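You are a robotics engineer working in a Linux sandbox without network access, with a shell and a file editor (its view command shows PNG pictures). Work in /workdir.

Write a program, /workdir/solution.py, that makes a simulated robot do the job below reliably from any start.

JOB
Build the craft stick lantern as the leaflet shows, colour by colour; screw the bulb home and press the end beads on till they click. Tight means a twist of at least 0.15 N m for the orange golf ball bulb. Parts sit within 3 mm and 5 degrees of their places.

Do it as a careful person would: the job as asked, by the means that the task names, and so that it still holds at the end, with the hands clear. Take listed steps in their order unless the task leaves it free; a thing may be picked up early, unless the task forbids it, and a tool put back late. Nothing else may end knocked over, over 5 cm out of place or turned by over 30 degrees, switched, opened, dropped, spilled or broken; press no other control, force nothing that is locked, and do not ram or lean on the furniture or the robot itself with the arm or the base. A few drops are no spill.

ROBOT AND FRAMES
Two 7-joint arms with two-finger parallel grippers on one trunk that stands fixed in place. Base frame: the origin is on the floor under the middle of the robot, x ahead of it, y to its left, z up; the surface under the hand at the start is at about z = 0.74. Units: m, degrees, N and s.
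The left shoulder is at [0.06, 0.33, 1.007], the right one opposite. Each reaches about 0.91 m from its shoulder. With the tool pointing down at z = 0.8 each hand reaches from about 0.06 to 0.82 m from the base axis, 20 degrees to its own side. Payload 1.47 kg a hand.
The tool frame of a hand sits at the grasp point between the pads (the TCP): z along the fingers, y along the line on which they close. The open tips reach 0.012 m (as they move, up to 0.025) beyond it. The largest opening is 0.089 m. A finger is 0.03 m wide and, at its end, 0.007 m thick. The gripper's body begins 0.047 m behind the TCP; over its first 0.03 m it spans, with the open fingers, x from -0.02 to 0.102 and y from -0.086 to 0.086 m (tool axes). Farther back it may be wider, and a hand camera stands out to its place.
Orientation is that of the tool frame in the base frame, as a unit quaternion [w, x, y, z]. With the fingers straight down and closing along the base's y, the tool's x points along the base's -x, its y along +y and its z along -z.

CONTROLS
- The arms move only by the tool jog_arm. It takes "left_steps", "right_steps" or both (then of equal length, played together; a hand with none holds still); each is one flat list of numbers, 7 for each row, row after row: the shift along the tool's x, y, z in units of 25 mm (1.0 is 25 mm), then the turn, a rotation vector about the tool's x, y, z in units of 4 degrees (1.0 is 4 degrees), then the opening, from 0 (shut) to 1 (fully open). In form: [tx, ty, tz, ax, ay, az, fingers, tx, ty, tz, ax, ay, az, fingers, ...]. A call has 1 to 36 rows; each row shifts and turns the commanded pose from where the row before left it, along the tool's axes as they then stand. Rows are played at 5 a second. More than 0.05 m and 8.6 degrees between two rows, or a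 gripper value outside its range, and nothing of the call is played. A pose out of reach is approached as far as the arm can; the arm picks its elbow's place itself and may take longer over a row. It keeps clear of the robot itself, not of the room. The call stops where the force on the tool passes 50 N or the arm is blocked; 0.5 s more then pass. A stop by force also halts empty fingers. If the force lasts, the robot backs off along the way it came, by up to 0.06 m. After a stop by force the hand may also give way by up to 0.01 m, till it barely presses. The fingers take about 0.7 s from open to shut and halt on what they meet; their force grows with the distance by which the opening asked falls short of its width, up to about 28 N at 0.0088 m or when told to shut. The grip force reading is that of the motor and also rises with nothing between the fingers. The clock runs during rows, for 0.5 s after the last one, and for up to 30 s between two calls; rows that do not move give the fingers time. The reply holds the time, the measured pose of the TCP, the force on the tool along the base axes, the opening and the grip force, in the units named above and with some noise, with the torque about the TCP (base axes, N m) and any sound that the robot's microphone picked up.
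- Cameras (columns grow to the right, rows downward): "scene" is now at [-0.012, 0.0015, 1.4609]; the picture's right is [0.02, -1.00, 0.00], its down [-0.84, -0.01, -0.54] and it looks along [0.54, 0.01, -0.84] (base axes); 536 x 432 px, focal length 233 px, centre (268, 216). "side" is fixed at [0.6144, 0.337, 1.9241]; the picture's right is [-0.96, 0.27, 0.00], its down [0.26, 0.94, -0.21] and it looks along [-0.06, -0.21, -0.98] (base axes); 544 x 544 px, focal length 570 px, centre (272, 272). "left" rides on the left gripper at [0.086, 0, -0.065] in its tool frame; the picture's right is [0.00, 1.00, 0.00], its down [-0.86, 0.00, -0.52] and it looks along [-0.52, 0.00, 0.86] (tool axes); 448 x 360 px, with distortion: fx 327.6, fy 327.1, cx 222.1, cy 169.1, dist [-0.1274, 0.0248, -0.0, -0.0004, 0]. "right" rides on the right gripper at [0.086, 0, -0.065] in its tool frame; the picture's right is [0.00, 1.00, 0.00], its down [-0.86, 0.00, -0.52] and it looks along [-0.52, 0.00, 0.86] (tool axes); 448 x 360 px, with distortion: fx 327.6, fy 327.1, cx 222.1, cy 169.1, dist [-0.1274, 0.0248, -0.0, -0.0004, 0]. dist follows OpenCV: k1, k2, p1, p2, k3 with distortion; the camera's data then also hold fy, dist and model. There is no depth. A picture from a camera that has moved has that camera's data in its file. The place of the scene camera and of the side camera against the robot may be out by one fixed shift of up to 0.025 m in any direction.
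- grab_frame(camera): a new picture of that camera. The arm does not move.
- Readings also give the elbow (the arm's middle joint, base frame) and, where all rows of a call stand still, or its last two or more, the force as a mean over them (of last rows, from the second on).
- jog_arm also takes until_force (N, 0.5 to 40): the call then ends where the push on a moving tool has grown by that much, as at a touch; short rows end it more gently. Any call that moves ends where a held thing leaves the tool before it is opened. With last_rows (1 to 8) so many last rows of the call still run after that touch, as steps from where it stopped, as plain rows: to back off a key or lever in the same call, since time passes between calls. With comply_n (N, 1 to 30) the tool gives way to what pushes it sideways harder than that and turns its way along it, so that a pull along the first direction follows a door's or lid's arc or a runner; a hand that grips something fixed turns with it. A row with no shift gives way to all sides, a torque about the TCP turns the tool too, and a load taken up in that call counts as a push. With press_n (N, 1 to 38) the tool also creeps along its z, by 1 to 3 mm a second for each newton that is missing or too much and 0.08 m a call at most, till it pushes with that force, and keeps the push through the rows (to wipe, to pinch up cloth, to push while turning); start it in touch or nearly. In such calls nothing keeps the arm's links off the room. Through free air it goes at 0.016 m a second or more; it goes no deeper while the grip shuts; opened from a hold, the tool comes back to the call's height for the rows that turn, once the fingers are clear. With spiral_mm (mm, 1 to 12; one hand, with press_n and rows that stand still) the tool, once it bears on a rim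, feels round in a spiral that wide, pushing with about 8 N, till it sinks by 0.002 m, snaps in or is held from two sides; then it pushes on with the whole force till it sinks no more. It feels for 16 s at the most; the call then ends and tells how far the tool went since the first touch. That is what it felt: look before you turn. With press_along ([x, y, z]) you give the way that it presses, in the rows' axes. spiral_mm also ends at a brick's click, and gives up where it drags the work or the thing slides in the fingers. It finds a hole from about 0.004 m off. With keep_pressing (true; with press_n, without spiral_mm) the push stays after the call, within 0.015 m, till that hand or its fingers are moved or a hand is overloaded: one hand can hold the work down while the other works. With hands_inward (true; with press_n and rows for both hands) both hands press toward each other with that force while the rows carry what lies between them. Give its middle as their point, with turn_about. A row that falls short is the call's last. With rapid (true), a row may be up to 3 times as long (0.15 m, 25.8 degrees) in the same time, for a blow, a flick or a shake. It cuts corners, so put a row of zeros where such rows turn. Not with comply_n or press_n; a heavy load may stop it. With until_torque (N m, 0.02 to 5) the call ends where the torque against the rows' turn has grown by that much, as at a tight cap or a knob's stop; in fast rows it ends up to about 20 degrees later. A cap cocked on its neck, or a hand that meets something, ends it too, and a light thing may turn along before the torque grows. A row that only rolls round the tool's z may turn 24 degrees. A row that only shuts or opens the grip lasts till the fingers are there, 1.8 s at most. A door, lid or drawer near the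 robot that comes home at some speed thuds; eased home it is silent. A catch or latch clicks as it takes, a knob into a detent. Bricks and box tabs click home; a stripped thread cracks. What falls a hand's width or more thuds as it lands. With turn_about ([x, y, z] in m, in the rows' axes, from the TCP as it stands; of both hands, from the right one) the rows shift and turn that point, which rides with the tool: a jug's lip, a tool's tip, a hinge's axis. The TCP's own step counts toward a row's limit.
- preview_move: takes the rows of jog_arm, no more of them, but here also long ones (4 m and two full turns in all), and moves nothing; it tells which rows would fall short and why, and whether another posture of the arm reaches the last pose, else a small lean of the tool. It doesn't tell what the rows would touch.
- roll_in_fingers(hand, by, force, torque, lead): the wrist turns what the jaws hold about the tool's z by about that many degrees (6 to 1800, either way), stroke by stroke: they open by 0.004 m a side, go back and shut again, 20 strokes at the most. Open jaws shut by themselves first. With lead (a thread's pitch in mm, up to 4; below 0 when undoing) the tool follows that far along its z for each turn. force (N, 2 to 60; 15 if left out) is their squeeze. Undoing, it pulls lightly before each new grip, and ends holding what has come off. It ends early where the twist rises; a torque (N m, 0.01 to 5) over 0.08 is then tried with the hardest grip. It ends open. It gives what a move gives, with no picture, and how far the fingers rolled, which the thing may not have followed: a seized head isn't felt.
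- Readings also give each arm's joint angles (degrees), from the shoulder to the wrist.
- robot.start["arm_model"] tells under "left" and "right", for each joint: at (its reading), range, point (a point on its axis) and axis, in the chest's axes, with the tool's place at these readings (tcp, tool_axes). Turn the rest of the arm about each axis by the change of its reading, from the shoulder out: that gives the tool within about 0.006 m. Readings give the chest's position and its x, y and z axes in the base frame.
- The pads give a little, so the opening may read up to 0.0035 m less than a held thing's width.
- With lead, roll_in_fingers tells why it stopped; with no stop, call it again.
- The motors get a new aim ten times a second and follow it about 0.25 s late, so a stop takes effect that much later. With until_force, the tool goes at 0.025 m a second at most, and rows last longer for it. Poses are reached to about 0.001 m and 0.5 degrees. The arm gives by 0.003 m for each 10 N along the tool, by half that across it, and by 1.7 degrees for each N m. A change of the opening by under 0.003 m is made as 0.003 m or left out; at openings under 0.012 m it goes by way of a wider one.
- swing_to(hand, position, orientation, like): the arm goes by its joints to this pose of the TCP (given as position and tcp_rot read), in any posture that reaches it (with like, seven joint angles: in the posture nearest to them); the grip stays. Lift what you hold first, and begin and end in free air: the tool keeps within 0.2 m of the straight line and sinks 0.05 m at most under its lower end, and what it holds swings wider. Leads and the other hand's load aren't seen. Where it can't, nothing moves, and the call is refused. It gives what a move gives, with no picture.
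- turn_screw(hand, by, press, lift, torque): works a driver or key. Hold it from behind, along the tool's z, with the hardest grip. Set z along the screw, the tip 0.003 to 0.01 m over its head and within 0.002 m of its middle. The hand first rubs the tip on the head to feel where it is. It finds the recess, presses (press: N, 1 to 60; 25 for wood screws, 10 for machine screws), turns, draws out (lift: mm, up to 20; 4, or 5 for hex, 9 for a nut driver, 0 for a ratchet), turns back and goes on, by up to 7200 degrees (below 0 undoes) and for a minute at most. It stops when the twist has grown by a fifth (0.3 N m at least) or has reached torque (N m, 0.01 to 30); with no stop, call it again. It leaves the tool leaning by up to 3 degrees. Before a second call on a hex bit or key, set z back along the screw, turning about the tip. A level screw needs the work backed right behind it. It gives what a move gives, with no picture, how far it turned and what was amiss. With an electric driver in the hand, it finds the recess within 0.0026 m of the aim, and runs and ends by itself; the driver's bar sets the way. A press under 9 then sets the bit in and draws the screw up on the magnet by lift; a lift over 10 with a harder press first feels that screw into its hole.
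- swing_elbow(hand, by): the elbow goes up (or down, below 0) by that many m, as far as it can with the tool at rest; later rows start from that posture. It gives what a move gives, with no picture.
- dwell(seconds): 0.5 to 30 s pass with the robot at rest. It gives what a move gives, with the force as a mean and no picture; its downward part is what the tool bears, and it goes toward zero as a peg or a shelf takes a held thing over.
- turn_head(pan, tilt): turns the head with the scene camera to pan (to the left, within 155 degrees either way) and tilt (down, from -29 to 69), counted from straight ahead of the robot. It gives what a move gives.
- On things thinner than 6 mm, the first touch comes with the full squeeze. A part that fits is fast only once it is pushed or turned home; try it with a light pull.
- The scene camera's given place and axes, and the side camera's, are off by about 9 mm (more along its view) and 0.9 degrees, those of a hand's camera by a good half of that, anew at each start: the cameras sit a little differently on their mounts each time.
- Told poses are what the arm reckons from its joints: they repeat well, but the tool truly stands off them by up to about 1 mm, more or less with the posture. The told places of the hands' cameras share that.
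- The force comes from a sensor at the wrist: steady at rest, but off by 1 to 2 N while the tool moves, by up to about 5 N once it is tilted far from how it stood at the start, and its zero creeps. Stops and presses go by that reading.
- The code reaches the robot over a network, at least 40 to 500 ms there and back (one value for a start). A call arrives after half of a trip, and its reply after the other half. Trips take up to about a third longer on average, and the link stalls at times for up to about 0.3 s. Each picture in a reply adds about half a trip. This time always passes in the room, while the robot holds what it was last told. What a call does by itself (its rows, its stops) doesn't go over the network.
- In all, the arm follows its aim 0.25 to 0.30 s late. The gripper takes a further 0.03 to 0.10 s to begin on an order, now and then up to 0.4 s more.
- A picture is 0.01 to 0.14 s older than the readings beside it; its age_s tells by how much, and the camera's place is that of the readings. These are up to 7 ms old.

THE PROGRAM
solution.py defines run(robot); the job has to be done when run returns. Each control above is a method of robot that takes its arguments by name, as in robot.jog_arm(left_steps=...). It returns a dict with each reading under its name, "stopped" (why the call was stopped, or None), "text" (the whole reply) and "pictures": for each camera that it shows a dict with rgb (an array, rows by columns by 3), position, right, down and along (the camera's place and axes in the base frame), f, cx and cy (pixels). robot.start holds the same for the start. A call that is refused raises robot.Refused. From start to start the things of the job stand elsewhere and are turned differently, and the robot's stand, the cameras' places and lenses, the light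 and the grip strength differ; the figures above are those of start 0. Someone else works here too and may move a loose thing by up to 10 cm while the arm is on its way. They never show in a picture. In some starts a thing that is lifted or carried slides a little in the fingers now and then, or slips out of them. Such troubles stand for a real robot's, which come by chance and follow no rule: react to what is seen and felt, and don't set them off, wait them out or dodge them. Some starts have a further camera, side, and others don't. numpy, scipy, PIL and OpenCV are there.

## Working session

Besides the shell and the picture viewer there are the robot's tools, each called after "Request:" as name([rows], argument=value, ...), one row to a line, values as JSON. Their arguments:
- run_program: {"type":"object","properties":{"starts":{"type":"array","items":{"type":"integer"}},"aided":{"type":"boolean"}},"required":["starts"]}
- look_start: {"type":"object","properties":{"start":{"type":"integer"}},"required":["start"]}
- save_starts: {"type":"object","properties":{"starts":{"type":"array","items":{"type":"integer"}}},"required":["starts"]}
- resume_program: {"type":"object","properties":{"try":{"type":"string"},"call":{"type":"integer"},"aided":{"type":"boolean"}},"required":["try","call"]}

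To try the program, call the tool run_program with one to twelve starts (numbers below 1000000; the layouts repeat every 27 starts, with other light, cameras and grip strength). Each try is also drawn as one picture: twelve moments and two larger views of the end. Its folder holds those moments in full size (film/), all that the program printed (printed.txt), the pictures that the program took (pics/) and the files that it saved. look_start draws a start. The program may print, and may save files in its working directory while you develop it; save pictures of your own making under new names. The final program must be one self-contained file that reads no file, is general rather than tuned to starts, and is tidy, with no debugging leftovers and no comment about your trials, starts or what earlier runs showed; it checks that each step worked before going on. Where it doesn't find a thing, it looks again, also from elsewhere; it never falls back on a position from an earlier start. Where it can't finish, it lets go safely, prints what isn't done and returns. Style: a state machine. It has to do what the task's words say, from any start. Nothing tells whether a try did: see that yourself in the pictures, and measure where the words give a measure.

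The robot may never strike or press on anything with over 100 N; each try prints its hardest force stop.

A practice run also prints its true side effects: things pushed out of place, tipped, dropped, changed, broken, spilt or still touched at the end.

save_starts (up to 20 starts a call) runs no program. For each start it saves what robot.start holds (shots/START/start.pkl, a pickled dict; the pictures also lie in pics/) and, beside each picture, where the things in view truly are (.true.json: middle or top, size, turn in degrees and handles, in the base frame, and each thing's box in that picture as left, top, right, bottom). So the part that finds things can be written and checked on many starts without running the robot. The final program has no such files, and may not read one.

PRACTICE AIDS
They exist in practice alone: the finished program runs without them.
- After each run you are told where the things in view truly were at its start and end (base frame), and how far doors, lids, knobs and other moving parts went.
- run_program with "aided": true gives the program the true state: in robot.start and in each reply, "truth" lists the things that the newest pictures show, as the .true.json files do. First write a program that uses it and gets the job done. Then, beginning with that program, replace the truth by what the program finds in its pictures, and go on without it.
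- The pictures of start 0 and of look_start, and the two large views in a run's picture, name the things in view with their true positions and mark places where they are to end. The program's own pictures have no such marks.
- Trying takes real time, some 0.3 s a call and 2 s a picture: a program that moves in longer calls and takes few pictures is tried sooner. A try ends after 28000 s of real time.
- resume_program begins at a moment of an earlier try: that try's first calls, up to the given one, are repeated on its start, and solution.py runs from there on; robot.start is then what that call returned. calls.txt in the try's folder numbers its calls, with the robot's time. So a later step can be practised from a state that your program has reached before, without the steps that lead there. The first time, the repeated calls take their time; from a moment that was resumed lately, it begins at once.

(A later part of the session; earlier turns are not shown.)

```bash
cd /workdir; cat src/g_world.py src/h_plan.py
```

```text
# ---------------------------------------------------------------- what is where

WALLS = (0.56, 0.63)   # the hands keep within this, ahead of the lantern and to its left
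ORIGIN, GRID = np.array([0.1, -0.8]), (550, 800)
CELLS = ORIGIN + CELL * np.moveaxis(np.indices(GRID), 0, -1)
KINDS = (*SLATS.values(), FRAME, BULB, BEAD)


def disc(radius):
    size = 2 * int(round(radius / CELL)) + 1
    return cv2.getStructuringElement(cv2.MORPH_ELLIPSE, (size, size))


def heights(pieces):
    """A map of the pieces' tops."""
    tops = np.zeros(GRID, np.float32)
    for piece in sorted(pieces, key=lambda piece: piece.points[:, 2].max()):
        outline = cv2.convexHull(np.round((piece.points[:, 1::-1] - ORIGIN[::-1]) / CELL * 16).astype(np.int32))
        cv2.fillConvexPoly(tops, outline, float(piece.points[:, 2].max()), shift=4)
    return tops


class World:
    """All that the pictures have told: the ground, the leaflet, the loose parts and the lantern."""

    def __init__(self):
        self.table = TABLE
        self.leaflet = None
        self.base = None
        self.built = []           # in the base's axes
        self.parts = []
        self.surveyed = False
        self.votes = np.zeros((3, *GRID), np.float32)    # bare table, board, something else

    def lantern(self):
        """The lantern as built so far, in the base's axes."""
        pieces = [piece for part in self.built for piece in part.pieces(0.2)
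                  if piece.colour not in ("hole", "metal", "black")]
        stacked = [max([PLATE_TOP] + [piece.points[:, 2].max() for piece in pieces if piece.spans(corner)])
                   for corner in CORNERS]
        return base_model(stacked) + pieces

    def lantern_in_place(self):
        return [] if self.base is None else [piece.placed(self.base) for piece in self.lantern()]

    def best_base(self, shots, guesses, slack, reaches):
        """The lantern fitted from the best of the guesses, or None if it shows at none."""
        model, slack = self.lantern(), (slack, slack, 0.001, 0.1, 0.1, 600 * slack)
        levels = [pose((*T[:2, 3], self.table)) @ turn("z", heading(T[:3, 0])) for T in guesses]
        fits = [Fit(shots, model, T, slack, reaches) for T in levels]
        fits = [fit for fit in fits if fit.support > (0.45 if fit.share("post", 1) > 0.5 else 0.7)]
        return max(fits, key=lambda fit: fit.score, default=None)

    def fit_base(self, shots):
        """The lantern fitted about where it was, or None."""
        nudges = [T for side in (1, -1) for T in (shift(0.004 * side), shift(0, 0.004 * side), turn("z", 2.5 * side))]
        for guesses in ([self.base], [self.base] + [self.base @ nudge for nudge in nudges]):
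            fit = self.best_base(shots, guesses, 0.003, (6, 4, 3, 2.5, 2))
            if fit and fit.support > 0.7:
                break
        return fit

    def fit_mounted(self, shots, kind, place):
        """The pose (in the base's axes) of a part at its place or higher on its posts, or None."""
        above = [piece for piece in self.lantern_in_place() if piece.colour in ("post", "orange")]
        shots = shots if kind.round else [shot.without(above, 3) for shot in shots]
        slack = (0.003, 0.003, 0.004, 5, 5, 1) if kind is BULB else (0.001, 0.001, 0.004, 2, 3, 1)
        fit = Fit(shots, kind.model, self.base @ place, slack)
        if fit.share(kind.colour) < 0.75:
            tilts = (0,) if kind.round else (0, -6, 6)
            guesses = [place @ shift(z=z) @ turn("y", tilt) for tilt in tilts
                       for z in np.arange(0, kind.mouth - place[2, 3] - 0.002, 0.006)]
            fit = max((Fit(shots, kind.model, self.base @ T, slack) for T in guesses), key=lambda fit: fit.score)
        seat = inv(self.base) @ fit.pose
        off = (seat - place)[:3, 3]
        return seat if fit.share(kind.colour) > 0.55 and norm(off[:2]) < 0.005 and off[2] > -0.004 else None

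    def find_base(self, shot):
        """Looks for the lantern anywhere in a picture."""
        guesses = plate_spots(shot, self.table)
        if self.built:
            globe = self.table + self.built[0].middle[2]
            guesses += [pose(point) @ turn("z", yaw) for point in round_blobs(shot, BULB.telltale, 0.0225, globe)
                        for yaw in range(0, 90, 9)]
        if self.base is not None:
            turns = [wrap(heading(T[:3, 0]) - heading(self.base[:3, 0]), 90) for T in guesses]
            guesses = [self.base] + [pose(T[:3, 3], self.base[:3, :3]) @ turn("z", a) for T, a in zip(guesses, turns)]
        fits = [self.best_base([shot], [T], 0.008, (10, 7, 5, 3, 2.5, 2)) for T in guesses]
        return max((fit for fit in fits if fit and fit.seen > 150), key=lambda fit: fit.score, default=None)

    def find_stray(self, shots, lost):
        """A part near where it was lost, however it lies, by where its colour shows from most sides; or None."""
        kind, spot = lost.kind, (*lost.middle[:2], self.table)
        known = [piece for piece in self.lantern_in_place() + self.loose_pieces() if piece.colour == kind.colour]
        shots = [shot.without(known) for shot in shots]
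        room = spot + 0.004 * np.moveaxis(np.mgrid[-40:40, -40:40, :60], 0, -1).reshape(80, -1, 3)
        votes = sum(shot.shows(room) * (2 * sample(shot.colours[kind.telltale], shot.project(room)) - 1)
                    for shot in shots)
        filled = votes.reshape(80, 80, -1) > 1.5
        labels = (ndimage.label(ndimage.binary_dilation(filled, iterations=3))[0] * filled).ravel()
        sizes = np.bincount(labels)[1:]
        clouds = [room.reshape(-1, 3)[labels == k + 1] for k in np.argsort(-sizes)[:3] if sizes[k] > 15]
        guesses = [lost.pose] + [T for cloud in clouds for T in kind.fillings(cloud)]
        fits = [kind.fit(shots, kind.fit(shots, T).pose) for T in guesses]
        fit = max(filter(kind.believes, fits), key=kind.merit, default=None)
        return fit and Part(kind, fit.pose)

    def near_lantern(self, part, margin):
        """Whether some of the part is over the base's plate, if that is wider by the margin."""
        return np.abs(apply(inv(self.base) @ part.pose, part.kind.hull)[:, :2]).max(1).min() < 0.08 + margin

    def behind_leaflet(self, points):
        sheet, width, _ = self.leaflet
        foot = frame_from(sheet[:3, 3], UP, sheet[:3, 0])
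        local = apply(inv(foot), points)
        return np.where(np.abs(local[..., 0]) < width / 2, local[..., 1], -1)

    def observe(self, shot):
        """Brings the loose parts and the ground up to date with a picture."""
        shot = shot.without(self.lantern_in_place(), 9)
        for part in self.parts:
            if shot.shows(apply(part.pose, part.kind.hull)).mean() > 0.8:
                fit = part.kind.fit([shot], part.pose)
                if part.pose[2, 2] < 0.9 or not part.kind.believes(fit):
                    fit = part.identify([shot], self.table)
                if part.kind.believes(fit):
                    part.pose = fit.pose
                else:
                    self.forget(part)
        for kind in KINDS:
            if sum(part.kind is kind for part in self.built) < kind.count:
                for fit in kind.find(shot.without(self.loose_pieces()), self.table):
                    self.add(Part(kind, fit.pose))
        self.paint(shot.without(self.loose_pieces()))
        self.votes[2][cv2.dilate(heights(self.loose_pieces()), disc(0.005)) > 0] = 0

    def next_to(self, part):
        """The loose parts that leave no room for a finger beside this one, the worst first."""
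        around = cv2.dilate(heights(part.pieces()), disc(0.016)) > 0
        cells = {other: np.sum(around & (heights(other.pieces()) > 0)) for other in self.parts if other is not part}
        return sorted(filter(cells.get, cells), key=cells.get, reverse=True)

    def accounts_for(self, kind):
        return sum(part.kind is kind for part in self.built + self.parts) >= kind.count

    def loose_pieces(self, but=None):
        return [piece for part in self.parts if part is not but for piece in part.pieces()]

    def add(self, part):
        same = any(other.kind is part.kind and norm(other.middle - part.middle) < 0.012 for other in self.parts)
        printed = self.leaflet and self.behind_leaflet(part.middle) > 0.005
        if not same and not printed and -0.01 < part.middle[2] - self.table < 0.09:
            self.parts.append(part)

    def forget(self, part):
        self.parts = [other for other in self.parts if other is not part]

    def paint(self, shot):
        low, high = (np.clip((shot.eye[:2] + d - ORIGIN) / CELL, 0, GRID).astype(int) for d in (-0.36, 0.36))
        box = np.s_[low[0]:high[0], low[1]:high[1]]
        points = np.dstack([CELLS[box], np.full(CELLS[box].shape[:2], self.table + BOARD)])
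        seen, pixels = shot.shows(points), shot.project(points)
        weight = seen * (shot.eye[2] - self.table) ** 2 / norm(points - shot.eye) ** 4
        colours = shot.colours
        for votes, image in zip(self.votes, (colours["grey"], colours["board"],
                                             colours["coloured"] * (1 - colours["board"]))):
            votes[box] = votes[box] * (1 - 0.3 * seen) + weight * sample(image.astype(np.float32), pixels)


class Terrain:
    """The world as a map of heights."""

    def __init__(self, world):
        self.table = world.table
        votes = np.stack([cv2.blur(layer, (3, 3)) for layer in world.votes])
        self.seen = votes.sum(0) > 0.5
        other = self.seen & (votes.argmax(0) == 2)
        self.other = cv2.morphologyEx(other.astype(np.uint8), cv2.MORPH_OPEN, disc(0.002)) > 0
        nearest = ndimage.distance_transform_edt(~self.seen | other, return_distances=False, return_indices=True)
        board = (votes[1] > votes[0])[tuple(nearest)].astype(np.uint8)
        self.board = cv2.morphologyEx(board, cv2.MORPH_OPEN, disc(0.012)) > 0
        self.floor = (self.table + BOARD * self.board).astype(np.float32)
        self.height = np.maximum(self.floor, heights(world.loose_pieces() + world.lantern_in_place()))
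        if not world.surveyed:
            self.height[:] = self.table + POST_TOP + np.clip(CELLS[..., 0] - 0.8, 0, 0.15)
        if world.base is not None:
            self.height[np.any(CELLS - world.base[:2, 3] > WALLS, -1)] = 2.0
        if world.leaflet:
            sheet, _, top = world.leaflet
            depth = world.behind_leaflet(np.dstack([CELLS, self.floor]))
            slope = np.minimum(depth / norm(sheet[:2, 1]), top) * sheet[2, 1]
            self.height = np.maximum(self.height, self.table + slope.astype(np.float32))
        self.doubt = cv2.dilate(self.other.astype(np.float32), disc(0.004)) * (self.table + 0.045)
        self.maps = {}

    def grown(self, margin):
        """The heights with everything wider by the margin; wide margins take in the things of unknown shape."""
        if margin not in self.maps:
            surface = np.maximum(self.height, self.doubt) if margin > 0.02 else self.height
            self.maps[margin] = cv2.dilate(surface, disc(margin))
        return self.maps[margin]

    @staticmethod
    def under(surface, points):
        """How far under a map's surface the points are."""
        cells = np.clip(np.rint((points[..., :2] - ORIGIN.astype(np.float32)) / CELL).astype(np.int32), 0,
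                        np.array(GRID, np.int32) - 1)
        return surface[cells[..., 0], cells[..., 1]] - points[..., 2]

    def sunk(self, points, margin):
        """How far each cloud of points has to rise to be clear of things that are wider by the margin."""
        return self.under(self.grown(margin), points).max(-1)

    def benches(self, radius, lantern, shoulders):
        """Free and level places round the lantern to put a part down, within easy reach."""
        edge = cv2.morphologyEx(self.board.astype(np.uint8), cv2.MORPH_GRADIENT, disc(0.002)) > 0
        room = ndimage.distance_transform_edt(self.seen & ~self.other & ~edge & (self.height <= self.floor)) * CELL
        near_work = np.all(np.abs(CELLS - lantern[:2]) < (0.16, 0.33), -1)
        off = [np.abs(norm(CELLS - shoulder[:2]) - 0.56) for shoulder in shoulders]
        spots = []
        for awkward in off + off + [np.maximum(*off)]:
            merit = np.where(near_work & (room > radius), np.minimum(room, 0.11) - 0.5 * awkward, -np.inf)
            for spot in spots:
                merit[norm(CELLS - spot[:2]) < 0.07] = -np.inf
            cell = np.unravel_index(merit.argmax(), GRID)
            if np.isfinite(merit[cell]):
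                spots.append(np.append(CELLS[cell], self.floor[cell]))
        return spots


# ---------------------------------------------------------------- planning: costs of poses, routes of parts, paths

HOVER = 0.05           # a hand comes down on a part from this far above its grasp
CARRY = 0.03           # a part is carried this far over things, and slowly, so that it has not far to fall
DRAW_BACK = 0.09       # hands that meet come from this far behind, and go back as far
MARGINS = (0.006, 0.003)       # the room on each side of a part between open fingers
DRAG = 0.04            # how far a slat is drawn out from between others
REGRASP = 6            # the cost of changing the grasp once

# state: the name of the job's state that carries it out; goal: the pose that the part is to get
Choice = namedtuple("Choice", "cost state arm tool opening grasp goal", defaults=[None] * 6)
NO_WAY = Choice(np.inf)


def best_of(*choices):
    return min(choices, key=lambda choice: choice.cost)


def spread(poses, points):
    """The points as they stand at each of the poses."""
    poses = np.asarray(poses, np.float32)
    return points.astype(np.float32) @ poses[:, :3, :3].transpose(0, 2, 1) + poses[:, None, :3, 3]


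def lifted(poses, by):
    poses = np.array(poses)
    poses[..., 2, 3] += by
    return poses


def crowding(terrain, tools, opening, may_lift=0.0):
    """The cost of being near things for a hand at these poses, and the lift (up to may_lift) that helps."""
    cost, lift = np.full(len(tools), np.inf), np.zeros(len(tools))
    rows = np.flatnonzero(tools[:, 2, 2] < -0.35)
    hand = hand_points(round(opening, 3))
    backs = np.abs(hand[0][:, 1]) > opening / 2 + 0.005
    for chunk in np.array_split(rows, len(rows) // 500 + 1) if len(rows) else ():
        fingers, body = (spread(tools[chunk], points) for points in hand)
        tight = np.maximum(terrain.sunk(fingers, 0.002) + 0.001, terrain.sunk(body, 0.006) + 0.003)
        wide = np.maximum(terrain.sunk(fingers[:, backs], 0.008), terrain.sunk(body, 0.012) + 0.004)
        doubt = [terrain.under(terrain.doubt, points) for points in (fingers, body)]
        wanted = [tight + 0.001, wide * (may_lift > 0.02), doubt[0].max(1) * (may_lift < 0.02)]
        lift[chunk] = np.clip(np.max(wanted, 0), 0, may_lift)
        tight, wide = tight - lift[chunk], wide - lift[chunk]
        cost[chunk] = np.where(tight > 0.003, np.inf, 18 * ramp(tight, 0, 0.003)) + 1.5 * ramp(wide, 0, 0.006)
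< truncated lines 278-294 >
...     cost[alike & (norm(tools[:, :3, 3] - T[:3, 3]) < 0.12)] += 5
    return cost


def parking(side):
    return hand_down((0.44, 0.35 * side, TABLE + 0.56), 0, 25)


def clear_of_other(arm, forearm, tools):
    """Whether the forearm and the hand keep away from the other arm's shoulder, and from its hand where that parks."""
    shoulder = arm.kin.shoulder * (1, -1, 1)
    other = [apply(parking(-arm.side), np.linspace(0, -0.25, 4)[:, None] * UP),
             np.linspace(shoulder - 0.25 * UP, shoulder + 0.1 * UP, 5)]
    own = np.hstack([forearm, spread(tools, np.array([(0, 0, -0.16), (0.04, 0, -0.08)]))])
    return norm(own[:, :, None] - np.vstack(other)).min((1, 2)) > 0.215


class Routes:
    """The cheapest ways for a part of a kind from where it lies to one of the places (in the base's axes).

    If no grasp serves for both ends, the part is put down and taken anew, or given to the other hand.
    With no places, it is only to be taken away.
    """

    def __init__(self, world, arms, kind, places, base=None):
        self.world, self.arms, self.kind, self.places = world, arms, kind, places
        self.base = world.base if base is None else base
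        self.terrain = Terrain(world)
        self.rests = self.from_rest = None
        self.mounts, self.onwards = {}, {}

    def mounting(self, arm, k):
        """The best way to mount the part at once from its k-th grasp."""
        if (arm, k) not in self.mounts:
            self.mounts[arm, k] = self.mount(arm, self.kind.grasps[k])
        return self.mounts[arm, k]

    def going_on(self, arm, k):
        """The best next move from its k-th grasp."""
        if (arm, k) not in self.onwards:
            self.onwards[arm, k] = self.onward(arm, self.kind.grasps[k], self.mounting(arm, k))
        return self.onwards[arm, k]

    def onward(self, arm, grasp, direct):
        """The best next move for a hand with this grasp, given its best way to mount the part at once."""
        if direct.cost < REGRASP + 3:
            return direct
        return best_of(direct, self.set_down(arm, grasp), self.hand_over(arm, grasp))

    def mount(self, arm, grasp):
        """The best way to bring the held part home: tool is the lowest pose that the hand can go down to."""
        best, opening = NO_WAY, grasp.width + 0.008
        for place in self.places if grasp.exact else ():
            twins = np.array(self.kind.twins(place))
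            entry = self.kind.mouth - place[2, 3]
            home = self.base @ twins @ grasp.tool
            cost, lift = crowding(self.terrain, home, opening, entry - self.kind.engage)
            tools = lifted(home, lift)
            cost = strain(self.terrain, arm, cost + 20 * lift, tools, lifted(home, entry + 0.025))
            k = cost.argmin()
            best = best_of(best, Choice(cost[k], "mount", arm, tools[k], opening, grasp, twins[k]))
        return best

    def access(self, poses, grasp, margin, arms, may_lift, tilts=(0,)):
        """For parts at the poses: each arm's cost of the grasp, with the hand's pose."""
        about = [pose(self.kind.anchor) @ turn("y", tilt) @ pose(-self.kind.anchor) for tilt in tilts]
        ways = [[twin @ tilt for twin in self.kind.twins(T) for tilt in about] for T in poses]
        tools = np.concatenate(ways) @ grasp.tool
        cost, lift = crowding(self.terrain, tools, grasp.width + 2 * margin, may_lift)
        cost += np.resize(np.abs(tilts), len(cost)) / 8 + 300 * np.minimum(lift, 0.006) + 300 * (MARGINS[0] - margin)
        tools = lifted(tools, lift)
        ends = np.cumsum([len(way) for way in ways])
        found = {}
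        for arm in arms:
            total = strain(self.terrain, arm, cost, tools, lifted(tools, HOVER))
            rows = [start + total[start:end].argmin() for start, end in zip([0, *ends], ends)]
            found[arm] = total[rows], tools[rows]
        return found

    def release(self, grasp, arms):
        return self.access(self.rests, grasp, 0.004, arms, self.kind.release_drop, self.kind.release_tilts)

    def weigh_rests(self):
        """Finds free places to put the part down, and the cost from each; a round part may need up to three."""
        kind, arms = self.kind, self.arms
        radius = min(kind.size / 2 + 0.02, 0.095)
        spots = self.terrain.benches(radius, self.base[:3, 3], [arm.kin.shoulder for arm in arms])
        self.rests = [pose(spot) @ rest for spot in spots for rest in kind.rests()]
        if not self.rests:
            return
        grasps = [grasp for grasp in kind.grasps if grasp.exact or kind.round]
        to_go = {arm: [self.mounting(arm, k).cost for k in range(len(grasps))] for arm in arms}
        taking = [self.access(self.rests, grasp, MARGINS[0], arms, grasp.spare) for grasp in grasps]
        putting = [self.release(grasp, arms) for grasp in grasps]
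        for _ in range(3):
            self.from_rest = np.min([take[arm][0] + grasp.cost + cost for arm in arms
                                     for grasp, take, cost in zip(grasps, taking, to_go[arm])], 0)
            for arm in arms:
                by_rest = [np.min(put[arm][0] + self.from_rest) + REGRASP for put in putting]
                to_go[arm] = np.minimum(to_go[arm], by_rest)

    def set_down(self, arm, grasp):
        """The best way to put the held part down for another grasp."""
        if self.rests is None:
            self.weigh_rests()
        if not self.rests:
            return NO_WAY
        cost, tools = self.release(grasp, [arm])[arm]
        cost += self.from_rest + REGRASP
        k = cost.argmin()
        return Choice(cost[k], "set_down", arm, tools[k], grasp.width + 0.01, grasp, self.rests[k])

    def hand_over(self, giver, held):
        """The best way for the other hand to take a slat that is held from below or from the side."""
        if not isinstance(self.kind, Slat) or held.tool[2, 2] < -0.6:
            return NO_WAY
        taker = self.arms[1 - self.arms.index(giver)]

        def reach(arm, tools, cost):
            cost = np.where((tools[:, 1, 2] * arm.side < -0.4) & (tools[:, 2, 2] < 0.2), cost, np.inf)
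            return strain(self.terrain, arm, cost, tools, tools @ shift(z=-DRAW_BACK))

        def swept(tool, opening):
            points = np.vstack(hand_points(round(opening, 3)))
            return np.vstack([apply(tool @ shift(z=-back), points) for back in (0, 0.03, 0.06)])

        air = np.array([hand_down((x, 0, self.world.table + 0.3), yaw, pitch) @ turn("z", roll) @ inv(held.tool)
                        for x in (0.38, 0.46) for yaw in np.array([30, 50, 70, 90]) * -giver.side
                        for pitch in (45, 65, 85) for roll in range(0, 360, 30)])
        given = reach(giver, air @ held.tool, np.full(len(air), 2 * REGRASP))
        giving, best = cKDTree(swept(held.tool, held.width + 0.014)), NO_WAY
        for grasp, twin in product(self.kind.grasps, self.kind.twins(np.eye(4))):
            tool, opening = twin @ grasp.tool, grasp.width + 0.016
            if grasp.exact and np.isinf(giving.query(swept(tool, opening), distance_upper_bound=0.009)[0].min()):
                cost = given + grasp.cost
                cost = reach(taker, air @ tool, np.where(cost < best.cost, cost, np.inf))
                n = cost.argmin()
                best = best_of(best, Choice(cost[n], "hand_over", taker, air[n] @ tool, opening, grasp, air[n]))
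        return best

    def pick(self, part, failed=()):
        """The best way to take a loose part; failed holds the hand's poses of earlier tries."""
        best = NO_WAY
        T = part.pose if self.places else self.kind.as_taken_anyhow(part.pose)
        rounds = [(0, self.mounting), (REGRASP, self.going_on)] if self.places else [(0, lambda arm, k: Choice(0))]
        for (least, further), (k, grasp), margin in product(rounds, enumerate(self.kind.grasps), MARGINS):
            if grasp.cost + least < best.cost and (grasp.exact or further != self.mounting):
                for arm, ((cost,), (tool,)) in self.access([T], grasp, margin, self.arms, grasp.spare).items():
                    cost += grasp.cost + arm.parked * 0.5
                    cost += sum(8 * np.less(apart(other, tool), (0.01, 18)).all() for other in failed)
                    if cost + least < best.cost:
                        cost += further(arm, k).cost
                        best = best_of(best, Choice(cost, None, arm, tool, grasp.width + 2 * margin, grasp))
        return best


def press_pose(terrain, arms, centres, radius):
    """The best (arm, pose) for shut fingers to bear from above on a ball at or near the first of the centres."""
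    tools = np.array([hand_down(centre, yaw, pitch) @ shift(z=-radius - tip_reach(0))
                      for centre in centres for pitch in range(0, 41, 8) for yaw in range(0, 360, 15)])
    cost = crowding(terrain, lifted(tools, 0.008), 0.0)[0] + 30 * (1 + tools[:, 2, 2])
    cost += 200 * norm(centres - centres[0]).repeat(len(tools) // len(centres))
    return cheapest([strain(terrain, arm, cost + arm.parked, tools, lifted(tools, 0.03)) for arm in arms], arms, tools)


def screwing_pose(terrain, arms, centre):
    """The best (arm, pose) to turn the bulb from, with the wrist free to roll either way."""
    tools = np.array([hand_down(centre, yaw) @ shift(z=0.018 - tip_reach(0.045)) for yaw in range(0, 360, 15)])
    costs = [np.abs(arm.kin.solve(tools)[0][:, 6]) / 60 + arm.parked / 2 for arm in arms]
    return cheapest([strain(terrain, *pair, tools, lifted(tools, HOVER)) for pair in zip(arms, costs)], arms, tools)


def dragging_poses(terrain, arms, slats):
    """The best (arm, (first pose, last pose)) for a fingertip's edge to draw one of the slats along its length."""
    ways, cost = [], []
    for rank, slat in enumerate(slats):
        for T in slat.kind.twins(slat.pose):
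            ahead = apply(T, [(x, 0, 0.004) for x in np.arange(0.09, 0.08 + DRAG, 0.005)])
            beside = apply(T, list(product(np.arange(0, 0.075, 0.005), (-0.018, 0.018), [0.012])))
            price = 10 * np.sum(terrain.under(np.maximum(terrain.grown(0.006), terrain.doubt), ahead) > 0)
            price += 5 * rank + np.sum(terrain.under(terrain.height, beside) > 0)
            for yaw, pitch in product(range(0, 360, 30), (20, 35)):
                tool = hand_down(apply(T, LAYER * UP), yaw, pitch) @ shift(0.015, 0, -tip_reach(0))
                ways.append((tool, pose(DRAG * T[:3, 0]) @ tool))
                cost.append(price + pitch / 10)
    if not ways:
        raise OutOfReach("nothing can be taken or drawn out of the way")
    first, last = np.array(ways).swapaxes(0, 1)
    cost += crowding(terrain, lifted(first, 0.003), 0.0)[0] + crowding(terrain, lifted(last, 0.003), 0.0)[0]
    return cheapest([strain(terrain, arm, cost, last, lifted(first, 0.03)) for arm in arms], arms, ways)


def cheapest(costs, arms, tools):
    if not np.isfinite(np.min(costs)):
        raise OutOfReach("no hand can get there")
    arm, k = np.unravel_index(np.argmin(costs), np.shape(costs))
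    return arms[arm], tools[k]


def viewpoint(terrain, arms, target, distance, earlier, whim):
    """The best (arm, pose) for a clear look at the target, from elsewhere than the earlier pictures."""
    directions = [UP] + [apply(turn("z", azimuth) @ turn("y", tilt), UP)
                         for tilt in (20, 40) for azimuth in range(0, 360, 30)]
    tools, cost = [], []
    for direction in directions:
        eye = target + distance * direction
        blocked = terrain.sunk(np.linspace(target + 0.05 * direction, eye, 40), 0.012) > 0
        angles = [np.degrees(np.arccos(min(1, np.dot(direction, unit(shot.eye - target))))) for shot in earlier]
        price = 30 * blocked + sum(max(0, 50 - angle) ** 2 / 150 for angle in angles)
        price += (0 if earlier else 8 * (1 - direction[2])) + whim * CHANCE.random()
        for roll in range(0, 360, 30):
            tools.append(frame_from(eye, -direction, np.array([0, 1.0, 0])) @ turn("z", roll) @ inv(MOUNT))
            cost.append(price + 2 * (1 + tools[-1][2, 2]))
    tools = np.array(tools)
    clear = terrain.sunk(spread(tools, np.vstack(hand_points(0.07))), 0.03) < -0.035
    cost = np.where(clear & (tools[:, 2, 2] < -0.3), cost, np.inf)
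    return cheapest([strain(terrain, arm, cost, tools) + np.abs(arm.kin.solve(tools)[0] - arm.joints).max(1) / 60
                     + 2 * arm.parked for arm in arms], arms, tools)


def low_path(terrain, arm, goal, cloud):
    """Poses that carry a part to the goal no higher over things than need be; none if the arm can't go that way."""
    now, then = arm.kin.solve([arm.aim, goal])[0]
    count = 3 + int(max(apart(arm.aim, goal)[0] / 0.012, np.abs(then - now).max() / 6))
    tools = arm.kin.forward(np.radians(np.linspace(now, then, count)))[0]
    tools[[0, -1]] = arm.aim, goal
    need = tools[:, 2, 3] + terrain.sunk(spread(tools, cloud), 0.025) + CARRY
    need[[0, -1]] = np.maximum(need[[0, -1]], tools[[0, -1], 2, 3])
    steps = 0.024 * np.abs(np.subtract.outer(range(count), range(count)))
    tools[:, 2, 3] = np.max(need - steps, 1)
    smooth = np.abs(np.diff([arm.joints, *arm.kin.solve(tools)[0]], axis=0)).max() < 30
    return list(tools) if smooth and np.isfinite(strain(terrain, arm, np.zeros(count), tools)).all() else []


def path(terrain, arm, goal, cloud):
    """A way for a hand with this cloud of points: up to a first pose, a swing to a second, down to the goal."""
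    def ladder(T):
        back = unit((arm.kin.shoulder - T[:3, 3]) * (1, 1, 0))
        rungs = [(rise + pull / 2, pose(UP * rise + back * pull) @ T)
                 for rise in (0, 0.03, 0.06, 0.1, 0.14, 0.19, 0.25) for pull in (0, 0.6 * rise, 0.6 * rise + 0.06)]
        q, awkward = arm.kin.solve([rung for _, rung in rungs])
        depth = max(0, terrain.sunk(apply(T, cloud), 0.004)) + 0.001
        for (price, rung), posture, extra in zip(rungs, q, awkward):
            line = [pose(p, T[:3, :3]) for p in np.linspace(T[:3, 3], rung[:3, 3], 8)]
            if np.isfinite(extra) and terrain.sunk(spread(line, cloud), 0.004).max() < depth:
                yield price + extra / 100, rung, posture

    now = arm.kin.solve([arm.aim])[0][0]
    starts = [(price, T, arm.joints + q - now) for price, T, q in ladder(arm.aim)] or [(0, arm.aim, arm.joints)]
    for start, end in sorted(product(starts, ladder(goal)), key=lambda pair: pair[0][0] + pair[1][0]):
        postures = np.linspace(start[2], end[2], 6 + int(np.abs(end[2] - start[2]).max() / 3))
        tools = arm.kin.forward(np.radians(postures))[0]
        forearm = arm.kin.forearm(postures)
        clear = clear_of_other(arm, forearm, tools)
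        if (terrain.sunk(spread(tools, cloud), 0.025).max() < -0.015 and terrain.sunk(forearm, 0.055).max() < -0.065
                and clear[clear.argmax():].all()):
            return start[1], end[1], end[2]
    raise OutOfReach(f"there is no clear way for the {arm.name} arm")
```

```bash
cd /workdir; cat src/f_kinds.py src/i_crew.py; cat dev/rl.py
```

```text
# ---------------------------------------------------------------- how each kind of part is found, held and put down

# tool: the hand's pose in the part's axes; exact: whether the part can be mounted from this grasp;
# spare: how much higher the hand may stay if something is in its way
Grasp = namedtuple("Grasp", "tool width cost exact spare")


def grasp(at, pitch, width, depth, cost, exact=False, aside=0.0, lean=0.0):
    """The hand comes from the z side of at; the pads meet its origin depth from their tips, aside from their middle."""
    tool = at @ hand_down((0, 0, 0), 0, pitch, lean) @ shift(-aside, 0, depth - tip_reach(width))
    spare = depth - 0.003 - width / 2 * np.tan(np.radians(abs(lean)))
    return Grasp(tool, width, cost, exact, max(spare, 0)) if spare > -0.001 else None


def low_grasp(at, pitch, cost, exact=False, room=0.011, width=0.018, lean=0.0):
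    """A grasp as deep as the room under it allows; a hand that slants much holds with the pads' lower corners."""
    a, b = np.radians([abs(pitch), abs(lean)])
    corner = 0.0 if exact and (room > 0.02 or abs(pitch) <= 30) else min(abs(pitch) / 3000, 0.010)
    depth = (room - (0.015 - corner) * np.sin(a)) / np.cos(a) - (width / 2 + 0.011) * np.sin(b)
    cost += (pitch / 25) ** 2 + (pitch < 0) * 0.3 + abs(lean) / 6
    return grasp(at, pitch, width, min(depth, 0.012 + 0.01 * np.sin(b)), cost, exact, -corner * np.sign(pitch), lean)


class Kind:
    """What parts of one sort have in common. Their axes: z up when mounted, origin in the middle underneath."""

    round = False
    count = 4
    mouth = POST_TOP          # the height over the base's foot at which it meets what it goes on
    engage = 0.020            # how far beyond that it has to be before it may be let go
    joints = [(0, 0, 0)]      # its points that meet the mouth
    push = 7                  # the force with which it is fed on
    slack_flat = (0.3, 0.3, 1)    # how far a part that lies flat may be turned from that
    release_tilts = (0,)
    release_drop = 0.004

    def __init__(self, name, colour, model, anchor, telltale=None):
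        self.name, self.colour, self.model, self.anchor = name, colour, model, UP * anchor
        self.telltale = telltale or colour    # the shade that nothing else has
        self.hull = shell([list(zip(piece.points.min(0), piece.points.max(0))) for piece in model
                           if piece.colour != "hole"], 0.015)
        self.size = np.ptp(self.hull, axis=0).max()
        self.grasps = sorted(filter(None, self.list_grasps()), key=lambda grasp: (not grasp.exact, grasp.cost))

    def find(self, shot, table):
        """Fits of the parts of this kind that a picture shows."""
        fits = [self.identify([shot], point, yaw, table) for point, yaw in self.spots(shot, table)]
        return sorted(filter(self.believes, fits), key=lambda fit: -fit.score)

    def identify(self, shots, point, yaw, table, *known):
        """The best fit among the ways in which a part can lie at the point."""
        ray = shots[0].project(point)
        guesses = [pose(shots[0].on_level(ray, table + height)) @ turn("z", yaw) @ way @ pose(-self.anchor)
                   for height, way in self.ways()]
        return max((self.fit(shots, T) for T in [*known, *guesses]), key=self.merit)

    def fit(self, shots, T):
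        """The fit of a part that lies about as T says; one that is nearly level is taken to lie flat."""
        if abs(T[2, 2]) < 0.96:
            return Fit(shots, self.model, T, self.slack)
        up = UP if self.round else UP - T[2, 0] * T[:3, 0]
        flat = frame_from(apply(T, self.anchor), up * T[2, 2], T[:3, 0]) @ pose(-self.anchor)
        return Fit(shots, self.model, flat, (*self.slack[:3], *self.slack_flat))

    def fillings(self, cloud):
        """Rough poses for a part that fills a cloud of points."""
        return [pose(cloud.mean(0)) @ turn("z", yaw) @ way @ pose(-self.anchor)
                for yaw in ((0,) if self.round else range(0, 90, 10)) for _, way in self.ways()]

    def merit(self, fit):
        return fit.score + 0.06 * (fit.pose[2, 2] > 0.9)

    def twins(self, T, step=15):
        """The poses in which the part takes up the same room as at T."""
        if not self.round:
            return [T, T @ turn("z", 180)]
        if abs(T[2, 2]) < 0.95:
            T, step = frame_from(T[:3, 3], T[:3, 2], UP), 180
        return [T @ turn("z", spin) for spin in range(0, 360, step)]

    def slides(self):
        """The ways in which it may have moved between the pads, in the tool's axes."""
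        rolls = [turn("x", angle) for angle in (-30, -20, -10, 10, 20, 30)]
        return rolls + [shift(x, 0, z) @ turn("y", angle) for x in (0, -0.007, 0.007) for z in (0, 0.005)
                        for angle in (0, -7, 7, -15, 15, -25, 25, -40, 40)]

    def as_taken_anyhow(self, T):
        """The pose to plan a grasp for if it doesn't matter how the part ends up in the fingers."""
        return T

    def rests(self):
        """The ways to put it down on a floor at z = 0."""
        return [turn("z", yaw) for yaw in range(0, 180, 30)]


class Slat(Kind):
    joints = [(-PITCH, 0, 0), (PITCH, 0, 0)]
    slack = (0.005, 0.005, 0.005, 2, 4, 4)
    slack_flat = (0.2, 4, 4)
    slack_in_hand = (0.003, 0.002, 0.002, 2, 4, 2)

    def __init__(self, colour):
        super().__init__(f"{colour} slat", colour, slat_model(colour), 0.014)

    def spots(self, shot, table):
        plan = Plan(shot, shot.colours[self.colour], table + 0.018)
        return plan.matches(stick_distance, 0.075, range(0, 180, 5), 0.25, 8, seen=0.7)

    def ways(self):
        return [(0.020, np.eye(4)), (0.005, turn("x", 180)), (0.013, turn("x", 92)), (0.013, turn("x", -92))]

    def fillings(self, cloud):
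        middle = cloud.mean(0)
        along = np.linalg.svd(cloud - middle, full_matrices=False)[2][0]
        low, high = np.percentile((cloud - middle) @ along, (1, 99))
        lying = frame_from(middle, np.cross(along, np.cross(UP, along)), along)
        return [lying @ shift(x) @ turn("x", roll) @ pose(-self.anchor)
                for x in (low + 0.072, (low + high) / 2, high - 0.072) for roll in range(0, 360, 30)]

    def believes(self, fit):
        ends = fit.share("hole", fit.share("foot", 1))
        return fit.seen > 50 and fit.share(self.colour) > 0.5 and ends > 0.4 and fit.support > 0.55 and fit.score > 0.2

    def merit(self, fit):
        return super().merit(fit) + 0.3 * fit.share("foot", 0.6)

    def list_grasps(self):
        """By the stick's edges; if it lies on its back, by a foot; if on its side, by the stick's faces."""
        pitches = range(-30, 51, 10)
        grasps = [low_grasp(shift(-0.006, 0, 0.014), pitch, 0, True) for pitch in pitches[:7]]
        grasps += [low_grasp(shift(x, 0, 0.014), pitch, 1 + 8 * ramp(-x, 0.055, 0.072), lean=lean) for pitch in pitches
                   for x in (-0.072, -0.061, -0.05, -0.028, 0.015, 0.045) for lean in (0, -10, 10)]
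        grasps += [low_grasp(shift(-PITCH, 0, 0.003) @ turn("x", 180) @ turn("z", yaw), pitch, abs(wrap(yaw)) / 90,
                             room=0.007, width=0.016) for yaw in range(0, 360, 30) for pitch in (0, -15, 15, 30, 45)]
        grasps += [low_grasp(shift(x, 0, 0.0135) @ turn("x", roll) @ shift(z=0.004), pitch, x > 0, room=0.010,
                             width=0.003, lean=lean) for x in (-0.034, 0.034) for roll in (-90, 90)
                   for pitch in (0, -15, 15, 30, 45) for lean in (0, -15, 15, -30, 30)]
        grasps += [low_grasp(shift(-0.071, 0, 0.0075) @ turn("x", roll), pitch, 3, room=0.007, width=0.015, lean=lean)
                   for roll in (-90, 90) for pitch in (0, -15, 15) for lean in (0, -15, 15)]
        return grasps


class Frame(Kind):
    count = 1
    joints = [(x, y, 0) for x, y in CORNERS]
    slack = (0.005, 0.005, 0.005, 3, 3, 4)
    slack_flat = slack[3:]
    slack_in_hand = (0.003, 0.003, 0.002, 3, 4, 2)

    def __init__(self):
        super().__init__("handle frame", "cream", frame_model(), 0.016)

    def spots(self, shot, table):
        def distance(x, y):
            return np.minimum(stick_distance(x, np.abs(y) - PITCH), stick_distance(y, np.abs(x) - PITCH))

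        return Plan(shot, shot.colours["cream"], table + 0.021).matches(distance, 0.1, range(0, 90, 4), 0.25, 2, 0.7)

    def ways(self):
        return [(0.021, np.eye(4)), (0.021, turn("z", 90))]

    def believes(self, fit):
        return fit.seen > 150 and fit.support > 0.5 and fit.share("hole") > 0.4

    def list_grasps(self):
        """By its handle or, only to bring it nearer, by one of its sticks."""
        grasps = [low_grasp(shift(x, 0, 0.047), pitch, abs(x) * 30, not lean, room=0.024, lean=lean)
                  for x in (0, -0.025) for pitch in range(-20, 51, 10) for lean in (0, -15, 15, -30, 30)]
        sticks = [shift(x, y, 0.016) for x in (-0.025, 0) for y in (-PITCH, PITCH)]
        sticks += [turn("z", 90) @ shift(x, y, 0.014) for x in (-0.041, -0.036, -0.028, 0.028) for y in (-PITCH, PITCH)]
        return grasps + [low_grasp(at, pitch, 1, room=0.012, lean=lean)
                         for at in sticks for pitch in range(0, 51, 10) for lean in (0, -12, 12)]


class Bulb(Kind):
    round = True
    count = 1
    mouth = SOCKET_TOP
    engage = 0.014
    push = 10
    slack = (0.005, 0.005, 0.005, 7, 7, 1)
    slack_in_hand = (0.002, 0.002, 0.002, 2, 4, 1)

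    def __init__(self):
        super().__init__("bulb", "orange", bulb_model(), GLOBE, "bright orange")

    def spots(self, shot, table):
        return [(point, 0) for point in round_blobs(shot, self.telltale, 0.0225, table + 0.04)]

    def ways(self):
        return [(0.008 + GLOBE, np.eye(4))] + [(0.027, turn("z", yaw) @ turn("y", 78)) for yaw in range(0, 360, 24)]

    def believes(self, fit):
        return fit.seen > 20 and fit.share("orange") > 0.6

    def list_grasps(self):
        return [grasp(shift(z=GLOBE), angle, 0.045, depth, min(abs(angle), 60) / 25 + abs(aside) * 100,
                      abs(angle) <= 50, aside) for angle in range(-120, 121, 10)
                for depth, aside in ((0.018 if abs(angle) < 20 else 0.008, 0), (0.005, -0.011), (0.005, 0.011))]

    def slides(self):
        """The globe hides too much of its cap for a turn to show."""
        return [shift(x, 0, z) for x in (0, -0.004, 0.004) for z in (0, 0.004, 0.008)]

    def rests(self):
        return [shift(z=0.0225) @ turn("z", yaw) @ turn("y", 75) @ shift(z=-GLOBE) for yaw in range(0, 360, 30)]


class Bead(Kind):
    round = True
    engage = 0.006
    push = 5
    slack = (0.004, 0.004, 0.004, 6, 1, 1)
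    slack_in_hand = (0.0005, 0.001, 0.0005, 1, 2, 1)
    release_tilts = (0, -15, 15, -25, 25)

    def __init__(self):
        super().__init__("bead", "blue", bead_model(), 0.009)

    def spots(self, shot, table):
        return [(point, 0) for point in round_blobs(shot, "blue", 0.0095, table + 0.014)]

    def ways(self):
        lying = [turn("z", yaw) @ turn("y", 90) for yaw in range(0, 360, 30)]
        return [(0.014, way) for way in [np.eye(4), turn("x", 180)] + lying]

    def believes(self, fit):
        return fit.support > 0.4

    def merit(self, fit):
        """The outline tells the axis; the dark hole tells which end is which."""
        merit = fit.score + 0.02 * (fit.pose[2, 2] > 0.9)
        for shot, (z, sign) in product(fit.shots, ((0, -1), (0.017, 1))):
            facing = sign * np.dot(unit(shot.eye - fit.pose[:3, 3]), fit.pose[:3, 2])
            hole, rim = (apply(fit.pose, lathe([(r, z), (r + 0.001, z)])) for r in (0.0016, 0.0052))
            if facing > 0.2 and shot.shows(hole).all():
                inner, outer = (sample(shot.smooth[..., 2], shot.project(ring)[None]).mean() for ring in (hole, rim))
                merit += sign * 0.2 * min(facing, 0.6) * np.clip(inner / max(outer, 1) - 0.8, -0.3, 0.1)
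        return merit

    def list_grasps(self):
        return [grasp(shift(z=0.008), angle, 0.019, 0.0045, abs(aside) * 100 + min(abs(angle), 40) / 30,
                      abs(angle) <= 30, aside)
                for angle in range(-170, 181, 10) for aside in (0, -0.006, 0.006, -0.0105, 0.0105)]

    def slides(self):
        """Its outline is much the same however it is turned, and it drops before it has slid far."""
        return []

    def as_taken_anyhow(self, T):
        return pose(apply(T, self.anchor) - self.anchor)

    def rests(self):
        lying = [shift(z=0.0095) @ turn("z", yaw) @ turn("y", 90) @ shift(z=-0.009) for yaw in range(0, 360, 30)]
        return [np.eye(4)] + lying


SLATS = {colour: Slat(colour) for colour in ("green", "yellow", "red")}
FRAME, BULB, BEAD = Frame(), Bulb(), Bead()


class Part:
    def __init__(self, kind, T):
        self.kind, self.pose = kind, T

    @property
    def middle(self):
        return apply(self.pose, self.kind.anchor)

    def pieces(self, share=1.0):
        return [piece.placed(self.pose, share) for piece in self.kind.model]

    def moved(self, T):
        return Part(self.kind, T @ self.pose)

    def identify(self, shots, table):
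        return self.kind.identify(shots, self.middle, heading(self.pose[:3, 0]), table, self.pose)


# ---------------------------------------------------------------- moving about and looking

class Crew:
    """Both arms at work in the world: one is out while the other waits high up on its own side."""

    def __init__(self, robot, world):
        self.robot, self.world = robot, world
        self.left, self.right = self.arms = [Arm(robot, name) for name in ("left", "right")]
        self.whim = 0             # how much chance has a say in the choice of a view, so that a new try differs

    def other(self, arm):
        return self.left if arm is self.right else self.right

    @staticmethod
    def cloud(arm):
        """Points on the hand and on what it holds."""
        if arm.held:
            return np.vstack([*hand_points(round(arm.grasp.width, 3)), apply(arm.held.pose, arm.held.kind.hull)])
        return np.vstack(hand_points(round(arm.opening, 3)))

    def travel(self, arm, goal, alone=True):
        """Takes the hand to the goal, clear of everything known."""
        if alone:
            self.park(self.other(arm))
        terrain, cloud = Terrain(self.world), self.cloud(arm)
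        distance, degrees = apart(arm.aim, goal)
        line = [pose(p, T[:3, :3]) for p in np.linspace(arm.aim[:3, 3], goal[:3, 3], 12) for T in (arm.aim, goal)]
        arm.parked = False
        if distance > 0.12 or degrees > 8 or terrain.sunk(spread(line, cloud), 0.004).max() > -0.002:
            if arm.held and (way := low_path(terrain, arm, goal, cloud)):
                return arm.go(*way, goal, step=0.016)
            first, second, posture = path(terrain, arm, goal, cloud)
            arm.go(first)
            arm.swing(second, posture)
        arm.go(goal, step=0.02)

    def park(self, arm):
        if not arm.parked:
            self.travel(arm, parking(arm.side), alone=False)
            arm.parked = True

    def rise(self, arm, height=HOVER):
        """Straight up, as far as the arm reaches."""
        goals = [lifted(arm.aim, part * height) for part in (1, 0.7, 0.4)]
        reachable = [T for T, cost in zip(goals, arm.kin.solve(goals)[1]) if np.isfinite(cost)]
        arm.go((reachable or goals)[0], step=0.012)

    def come_clear(self, arm):
        """Straight up, until the hand and what it holds are over the things round them."""
        depth = Terrain(self.world).sunk(apply(arm.aim, self.cloud(arm)), 0.012)
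        if depth > -0.03:
            arm.move(lifted(arm.aim, min(depth + 0.04, 0.09)), step=0.01)

    def look(self, arm):
        arm.settle()
        picture = self.robot.grab_frame(camera=arm.name)["pictures"][arm.name]
        return Shot(picture, arm.tool[:3, 3], arm.gap, arm.mount_error)

    def look_from(self, arm, tool):
        self.travel(arm, tool)
        return self.look(arm)

    def look_at(self, target, distance, earlier=()):
        """A picture of the target by whichever empty hand has the better view."""
        arms = [arm for arm in self.arms if not arm.held]
        arm, tool = viewpoint(Terrain(self.world), arms, target, distance, earlier, self.whim)
        arm.grip(max(arm.opening, 0.07))
        return self.look_from(arm, tool)

    @staticmethod
    def close_on(arm, part):
        """Shuts the fingers on the part; they open again if they don't stop at its width."""
        opening = arm.opening
        arm.grip(0)
        if not -0.0045 < arm.gap - arm.grasp.width < 0.003:
            arm.grip(opening)
            raise Trouble(f"the fingers did not close on the {part.kind.name} as they should")
        arm.held = part.moved(inv(arm.tool))

    @staticmethod
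    def has_lost(arm):
        return arm.gap < arm.grasp.width / 2 - 0.002

    def look_in_hand(self, arm):
        """Measures how the held part sits in the fingers; gives the picture of all else."""
        shot, kind = self.look(arm), arm.held.kind
        if self.has_lost(arm):
            raise Trouble(f"the {kind.name} is not in the fingers")
        pads = shift(z=tip_reach(arm.grasp.width) - 0.008)

        def after(slide):
            """How much speaks for such a slide (outline found less outline missed), and the fit from there."""
            fit = Fit([shot], kind.model, shot.tool @ pads @ slide @ inv(pads) @ arm.held.pose, kind.slack_in_hand)
            unlikely = 10 * (slide != np.eye(4)).any() + 1.2 * np.degrees(norm(rotvec(slide)))
            return (fit.support - 0.6) * fit.seen - unlikely, fit

        evidence, fit = after(np.eye(4))
        if fit.support < 0.8:
            fit = max([(evidence, fit), *map(after, kind.slides())], key=lambda pair: pair[0])[1]
        if fit.share(kind.colour, 1) < (0.33 if fit.share("hole", 1) > 0.25 else 0.9):
            raise Trouble(f"the {kind.name} does not sit in the fingers as it should")
        arm.held.pose = inv(shot.tool) @ fit.pose
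        return shot.without(arm.held.moved(shot.tool).pieces())

    def let_go(self, arm, opening):
        arm.grip(opening)
        arm.held = None
# helpers to reload a run
from lib import *
class Run:
    def __init__(s, name):
        s.name = name; d = pickle.load(open(f'/workdir/runs/{name}/snaps.pkl','rb')); s.snaps=d['snaps']; s.shots=d['shots']; s.start=d['start']
        s.K={k.name:k for k in KINDS}
        fs=sorted((f.split('/')[-1][:-4] for f in glob.glob(f'/workdir/runs/{name}/pics/*.png')),key=lambda f:int(f.split('_')[0])); fs=[f for f in fs if not f.startswith('000')]
        if len(fs)!=len(s.shots): print('pics',len(fs),'shots',len(s.shots))
        s.files=dict(zip(sorted(s.shots)[::-1],fs[::-1]))
    def snap(s, call, state=None):
        c=[x for x in s.snaps if x[0]<=call and (state is None or x[1]==state)]
        return c[-1][2]
    def last(s): return s.snaps[-1][2]
    def shot(s, n, M=None):
        arm,tcp,gap,_=s.shots[n]
        if M is None: M=s.last()['arms'][0 if arm=='left' else 1]['mount_error']
        f=s.files[n]
        return Shot(loadpic(s.name,f),tcp,gap,M)
    def part(s,p): return None if p is None else Part(s.K[p[0]],p[1])
    def job(s, call, state=None):
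        import zlib
        d=s.snap(call,state); r=R(); r.start=s.start; r.Refused=Exception; job=Job(r); P=s.part; w=job.world
        vars(w).update(d['world']); w.built = [P(p) for p in d['built']]; w.parts = [P(p) for p in d['parts']]
        w.votes = np.frombuffer(zlib.decompress(d['votes']), np.float16).reshape(w.votes.shape).astype(np.float32)
        job.steps = [(s.K[k], pl) for k, pl in d['steps']]; vars(job).update(d['job'])
        for a, e in zip(job.crew.arms, d['arms']):
            vars(a).update(e); a.held = P(e['held']); a.grasp = e['grasp'] and Grasp(*(e['grasp'] + (0.004,))[:5])
            if a.name == d['arm']: job.arm = a
        job.part = P(d['part']) if d['index'] is None else w.parts[d['index']]
        return job
def save(ims,cols=2,path='/workdir/dev/v.png'):
    h=max(i.shape[0] for i in ims);w=max(i.shape[1] for i in ims); rows=(len(ims)+cols-1)//cols
    out=np.zeros((rows*h,cols*w,3),np.uint8)
    for k,i in enumerate(ims): out[k//cols*h:k//cols*h+i.shape[0],k%cols*w:k%cols*w+i.shape[1]]=i
    cv2.imwrite(path,out[...,::-1])
def fitview(sh,pieces,f,scale=3,crop=True):
    im=cv2.resize(sh.rgb.astype(np.uint8),None,fx=scale,fy=scale,interpolation=cv2.INTER_CUBIC)
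    m=cv2.resize(sh.hidden.astype(np.uint8),None,fx=scale,fy=scale,interpolation=0); im[(m-cv2.erode(m,np.ones((3,3))))>0]=(255,0,255)
    _,P,n,t,b,o=f.match(sh,pieces,2)
    if not len(P): return im
    uv=sh.project(apply(f.pose,P)); miss=np.sum((uv-t)*n,1)
    for u,mi,be in zip(uv,miss,b):
        c=(0,255,255) if abs(mi)<1.2 and be>0.12 else (255,0,0) if be>0.12 else (255,255,0)
        cv2.circle(im,tuple(np.round(((u+0.5)*scale-0.5)*16).astype(int)),16,c,-1,cv2.LINE_AA,4)
    if crop:
        lo=np.maximum((uv.min(0)-20)*scale,0).astype(int); hi=((uv.max(0)+20)*scale).astype(int); im=im[lo[1]:hi[1],lo[0]:hi[0]]
    return im
```

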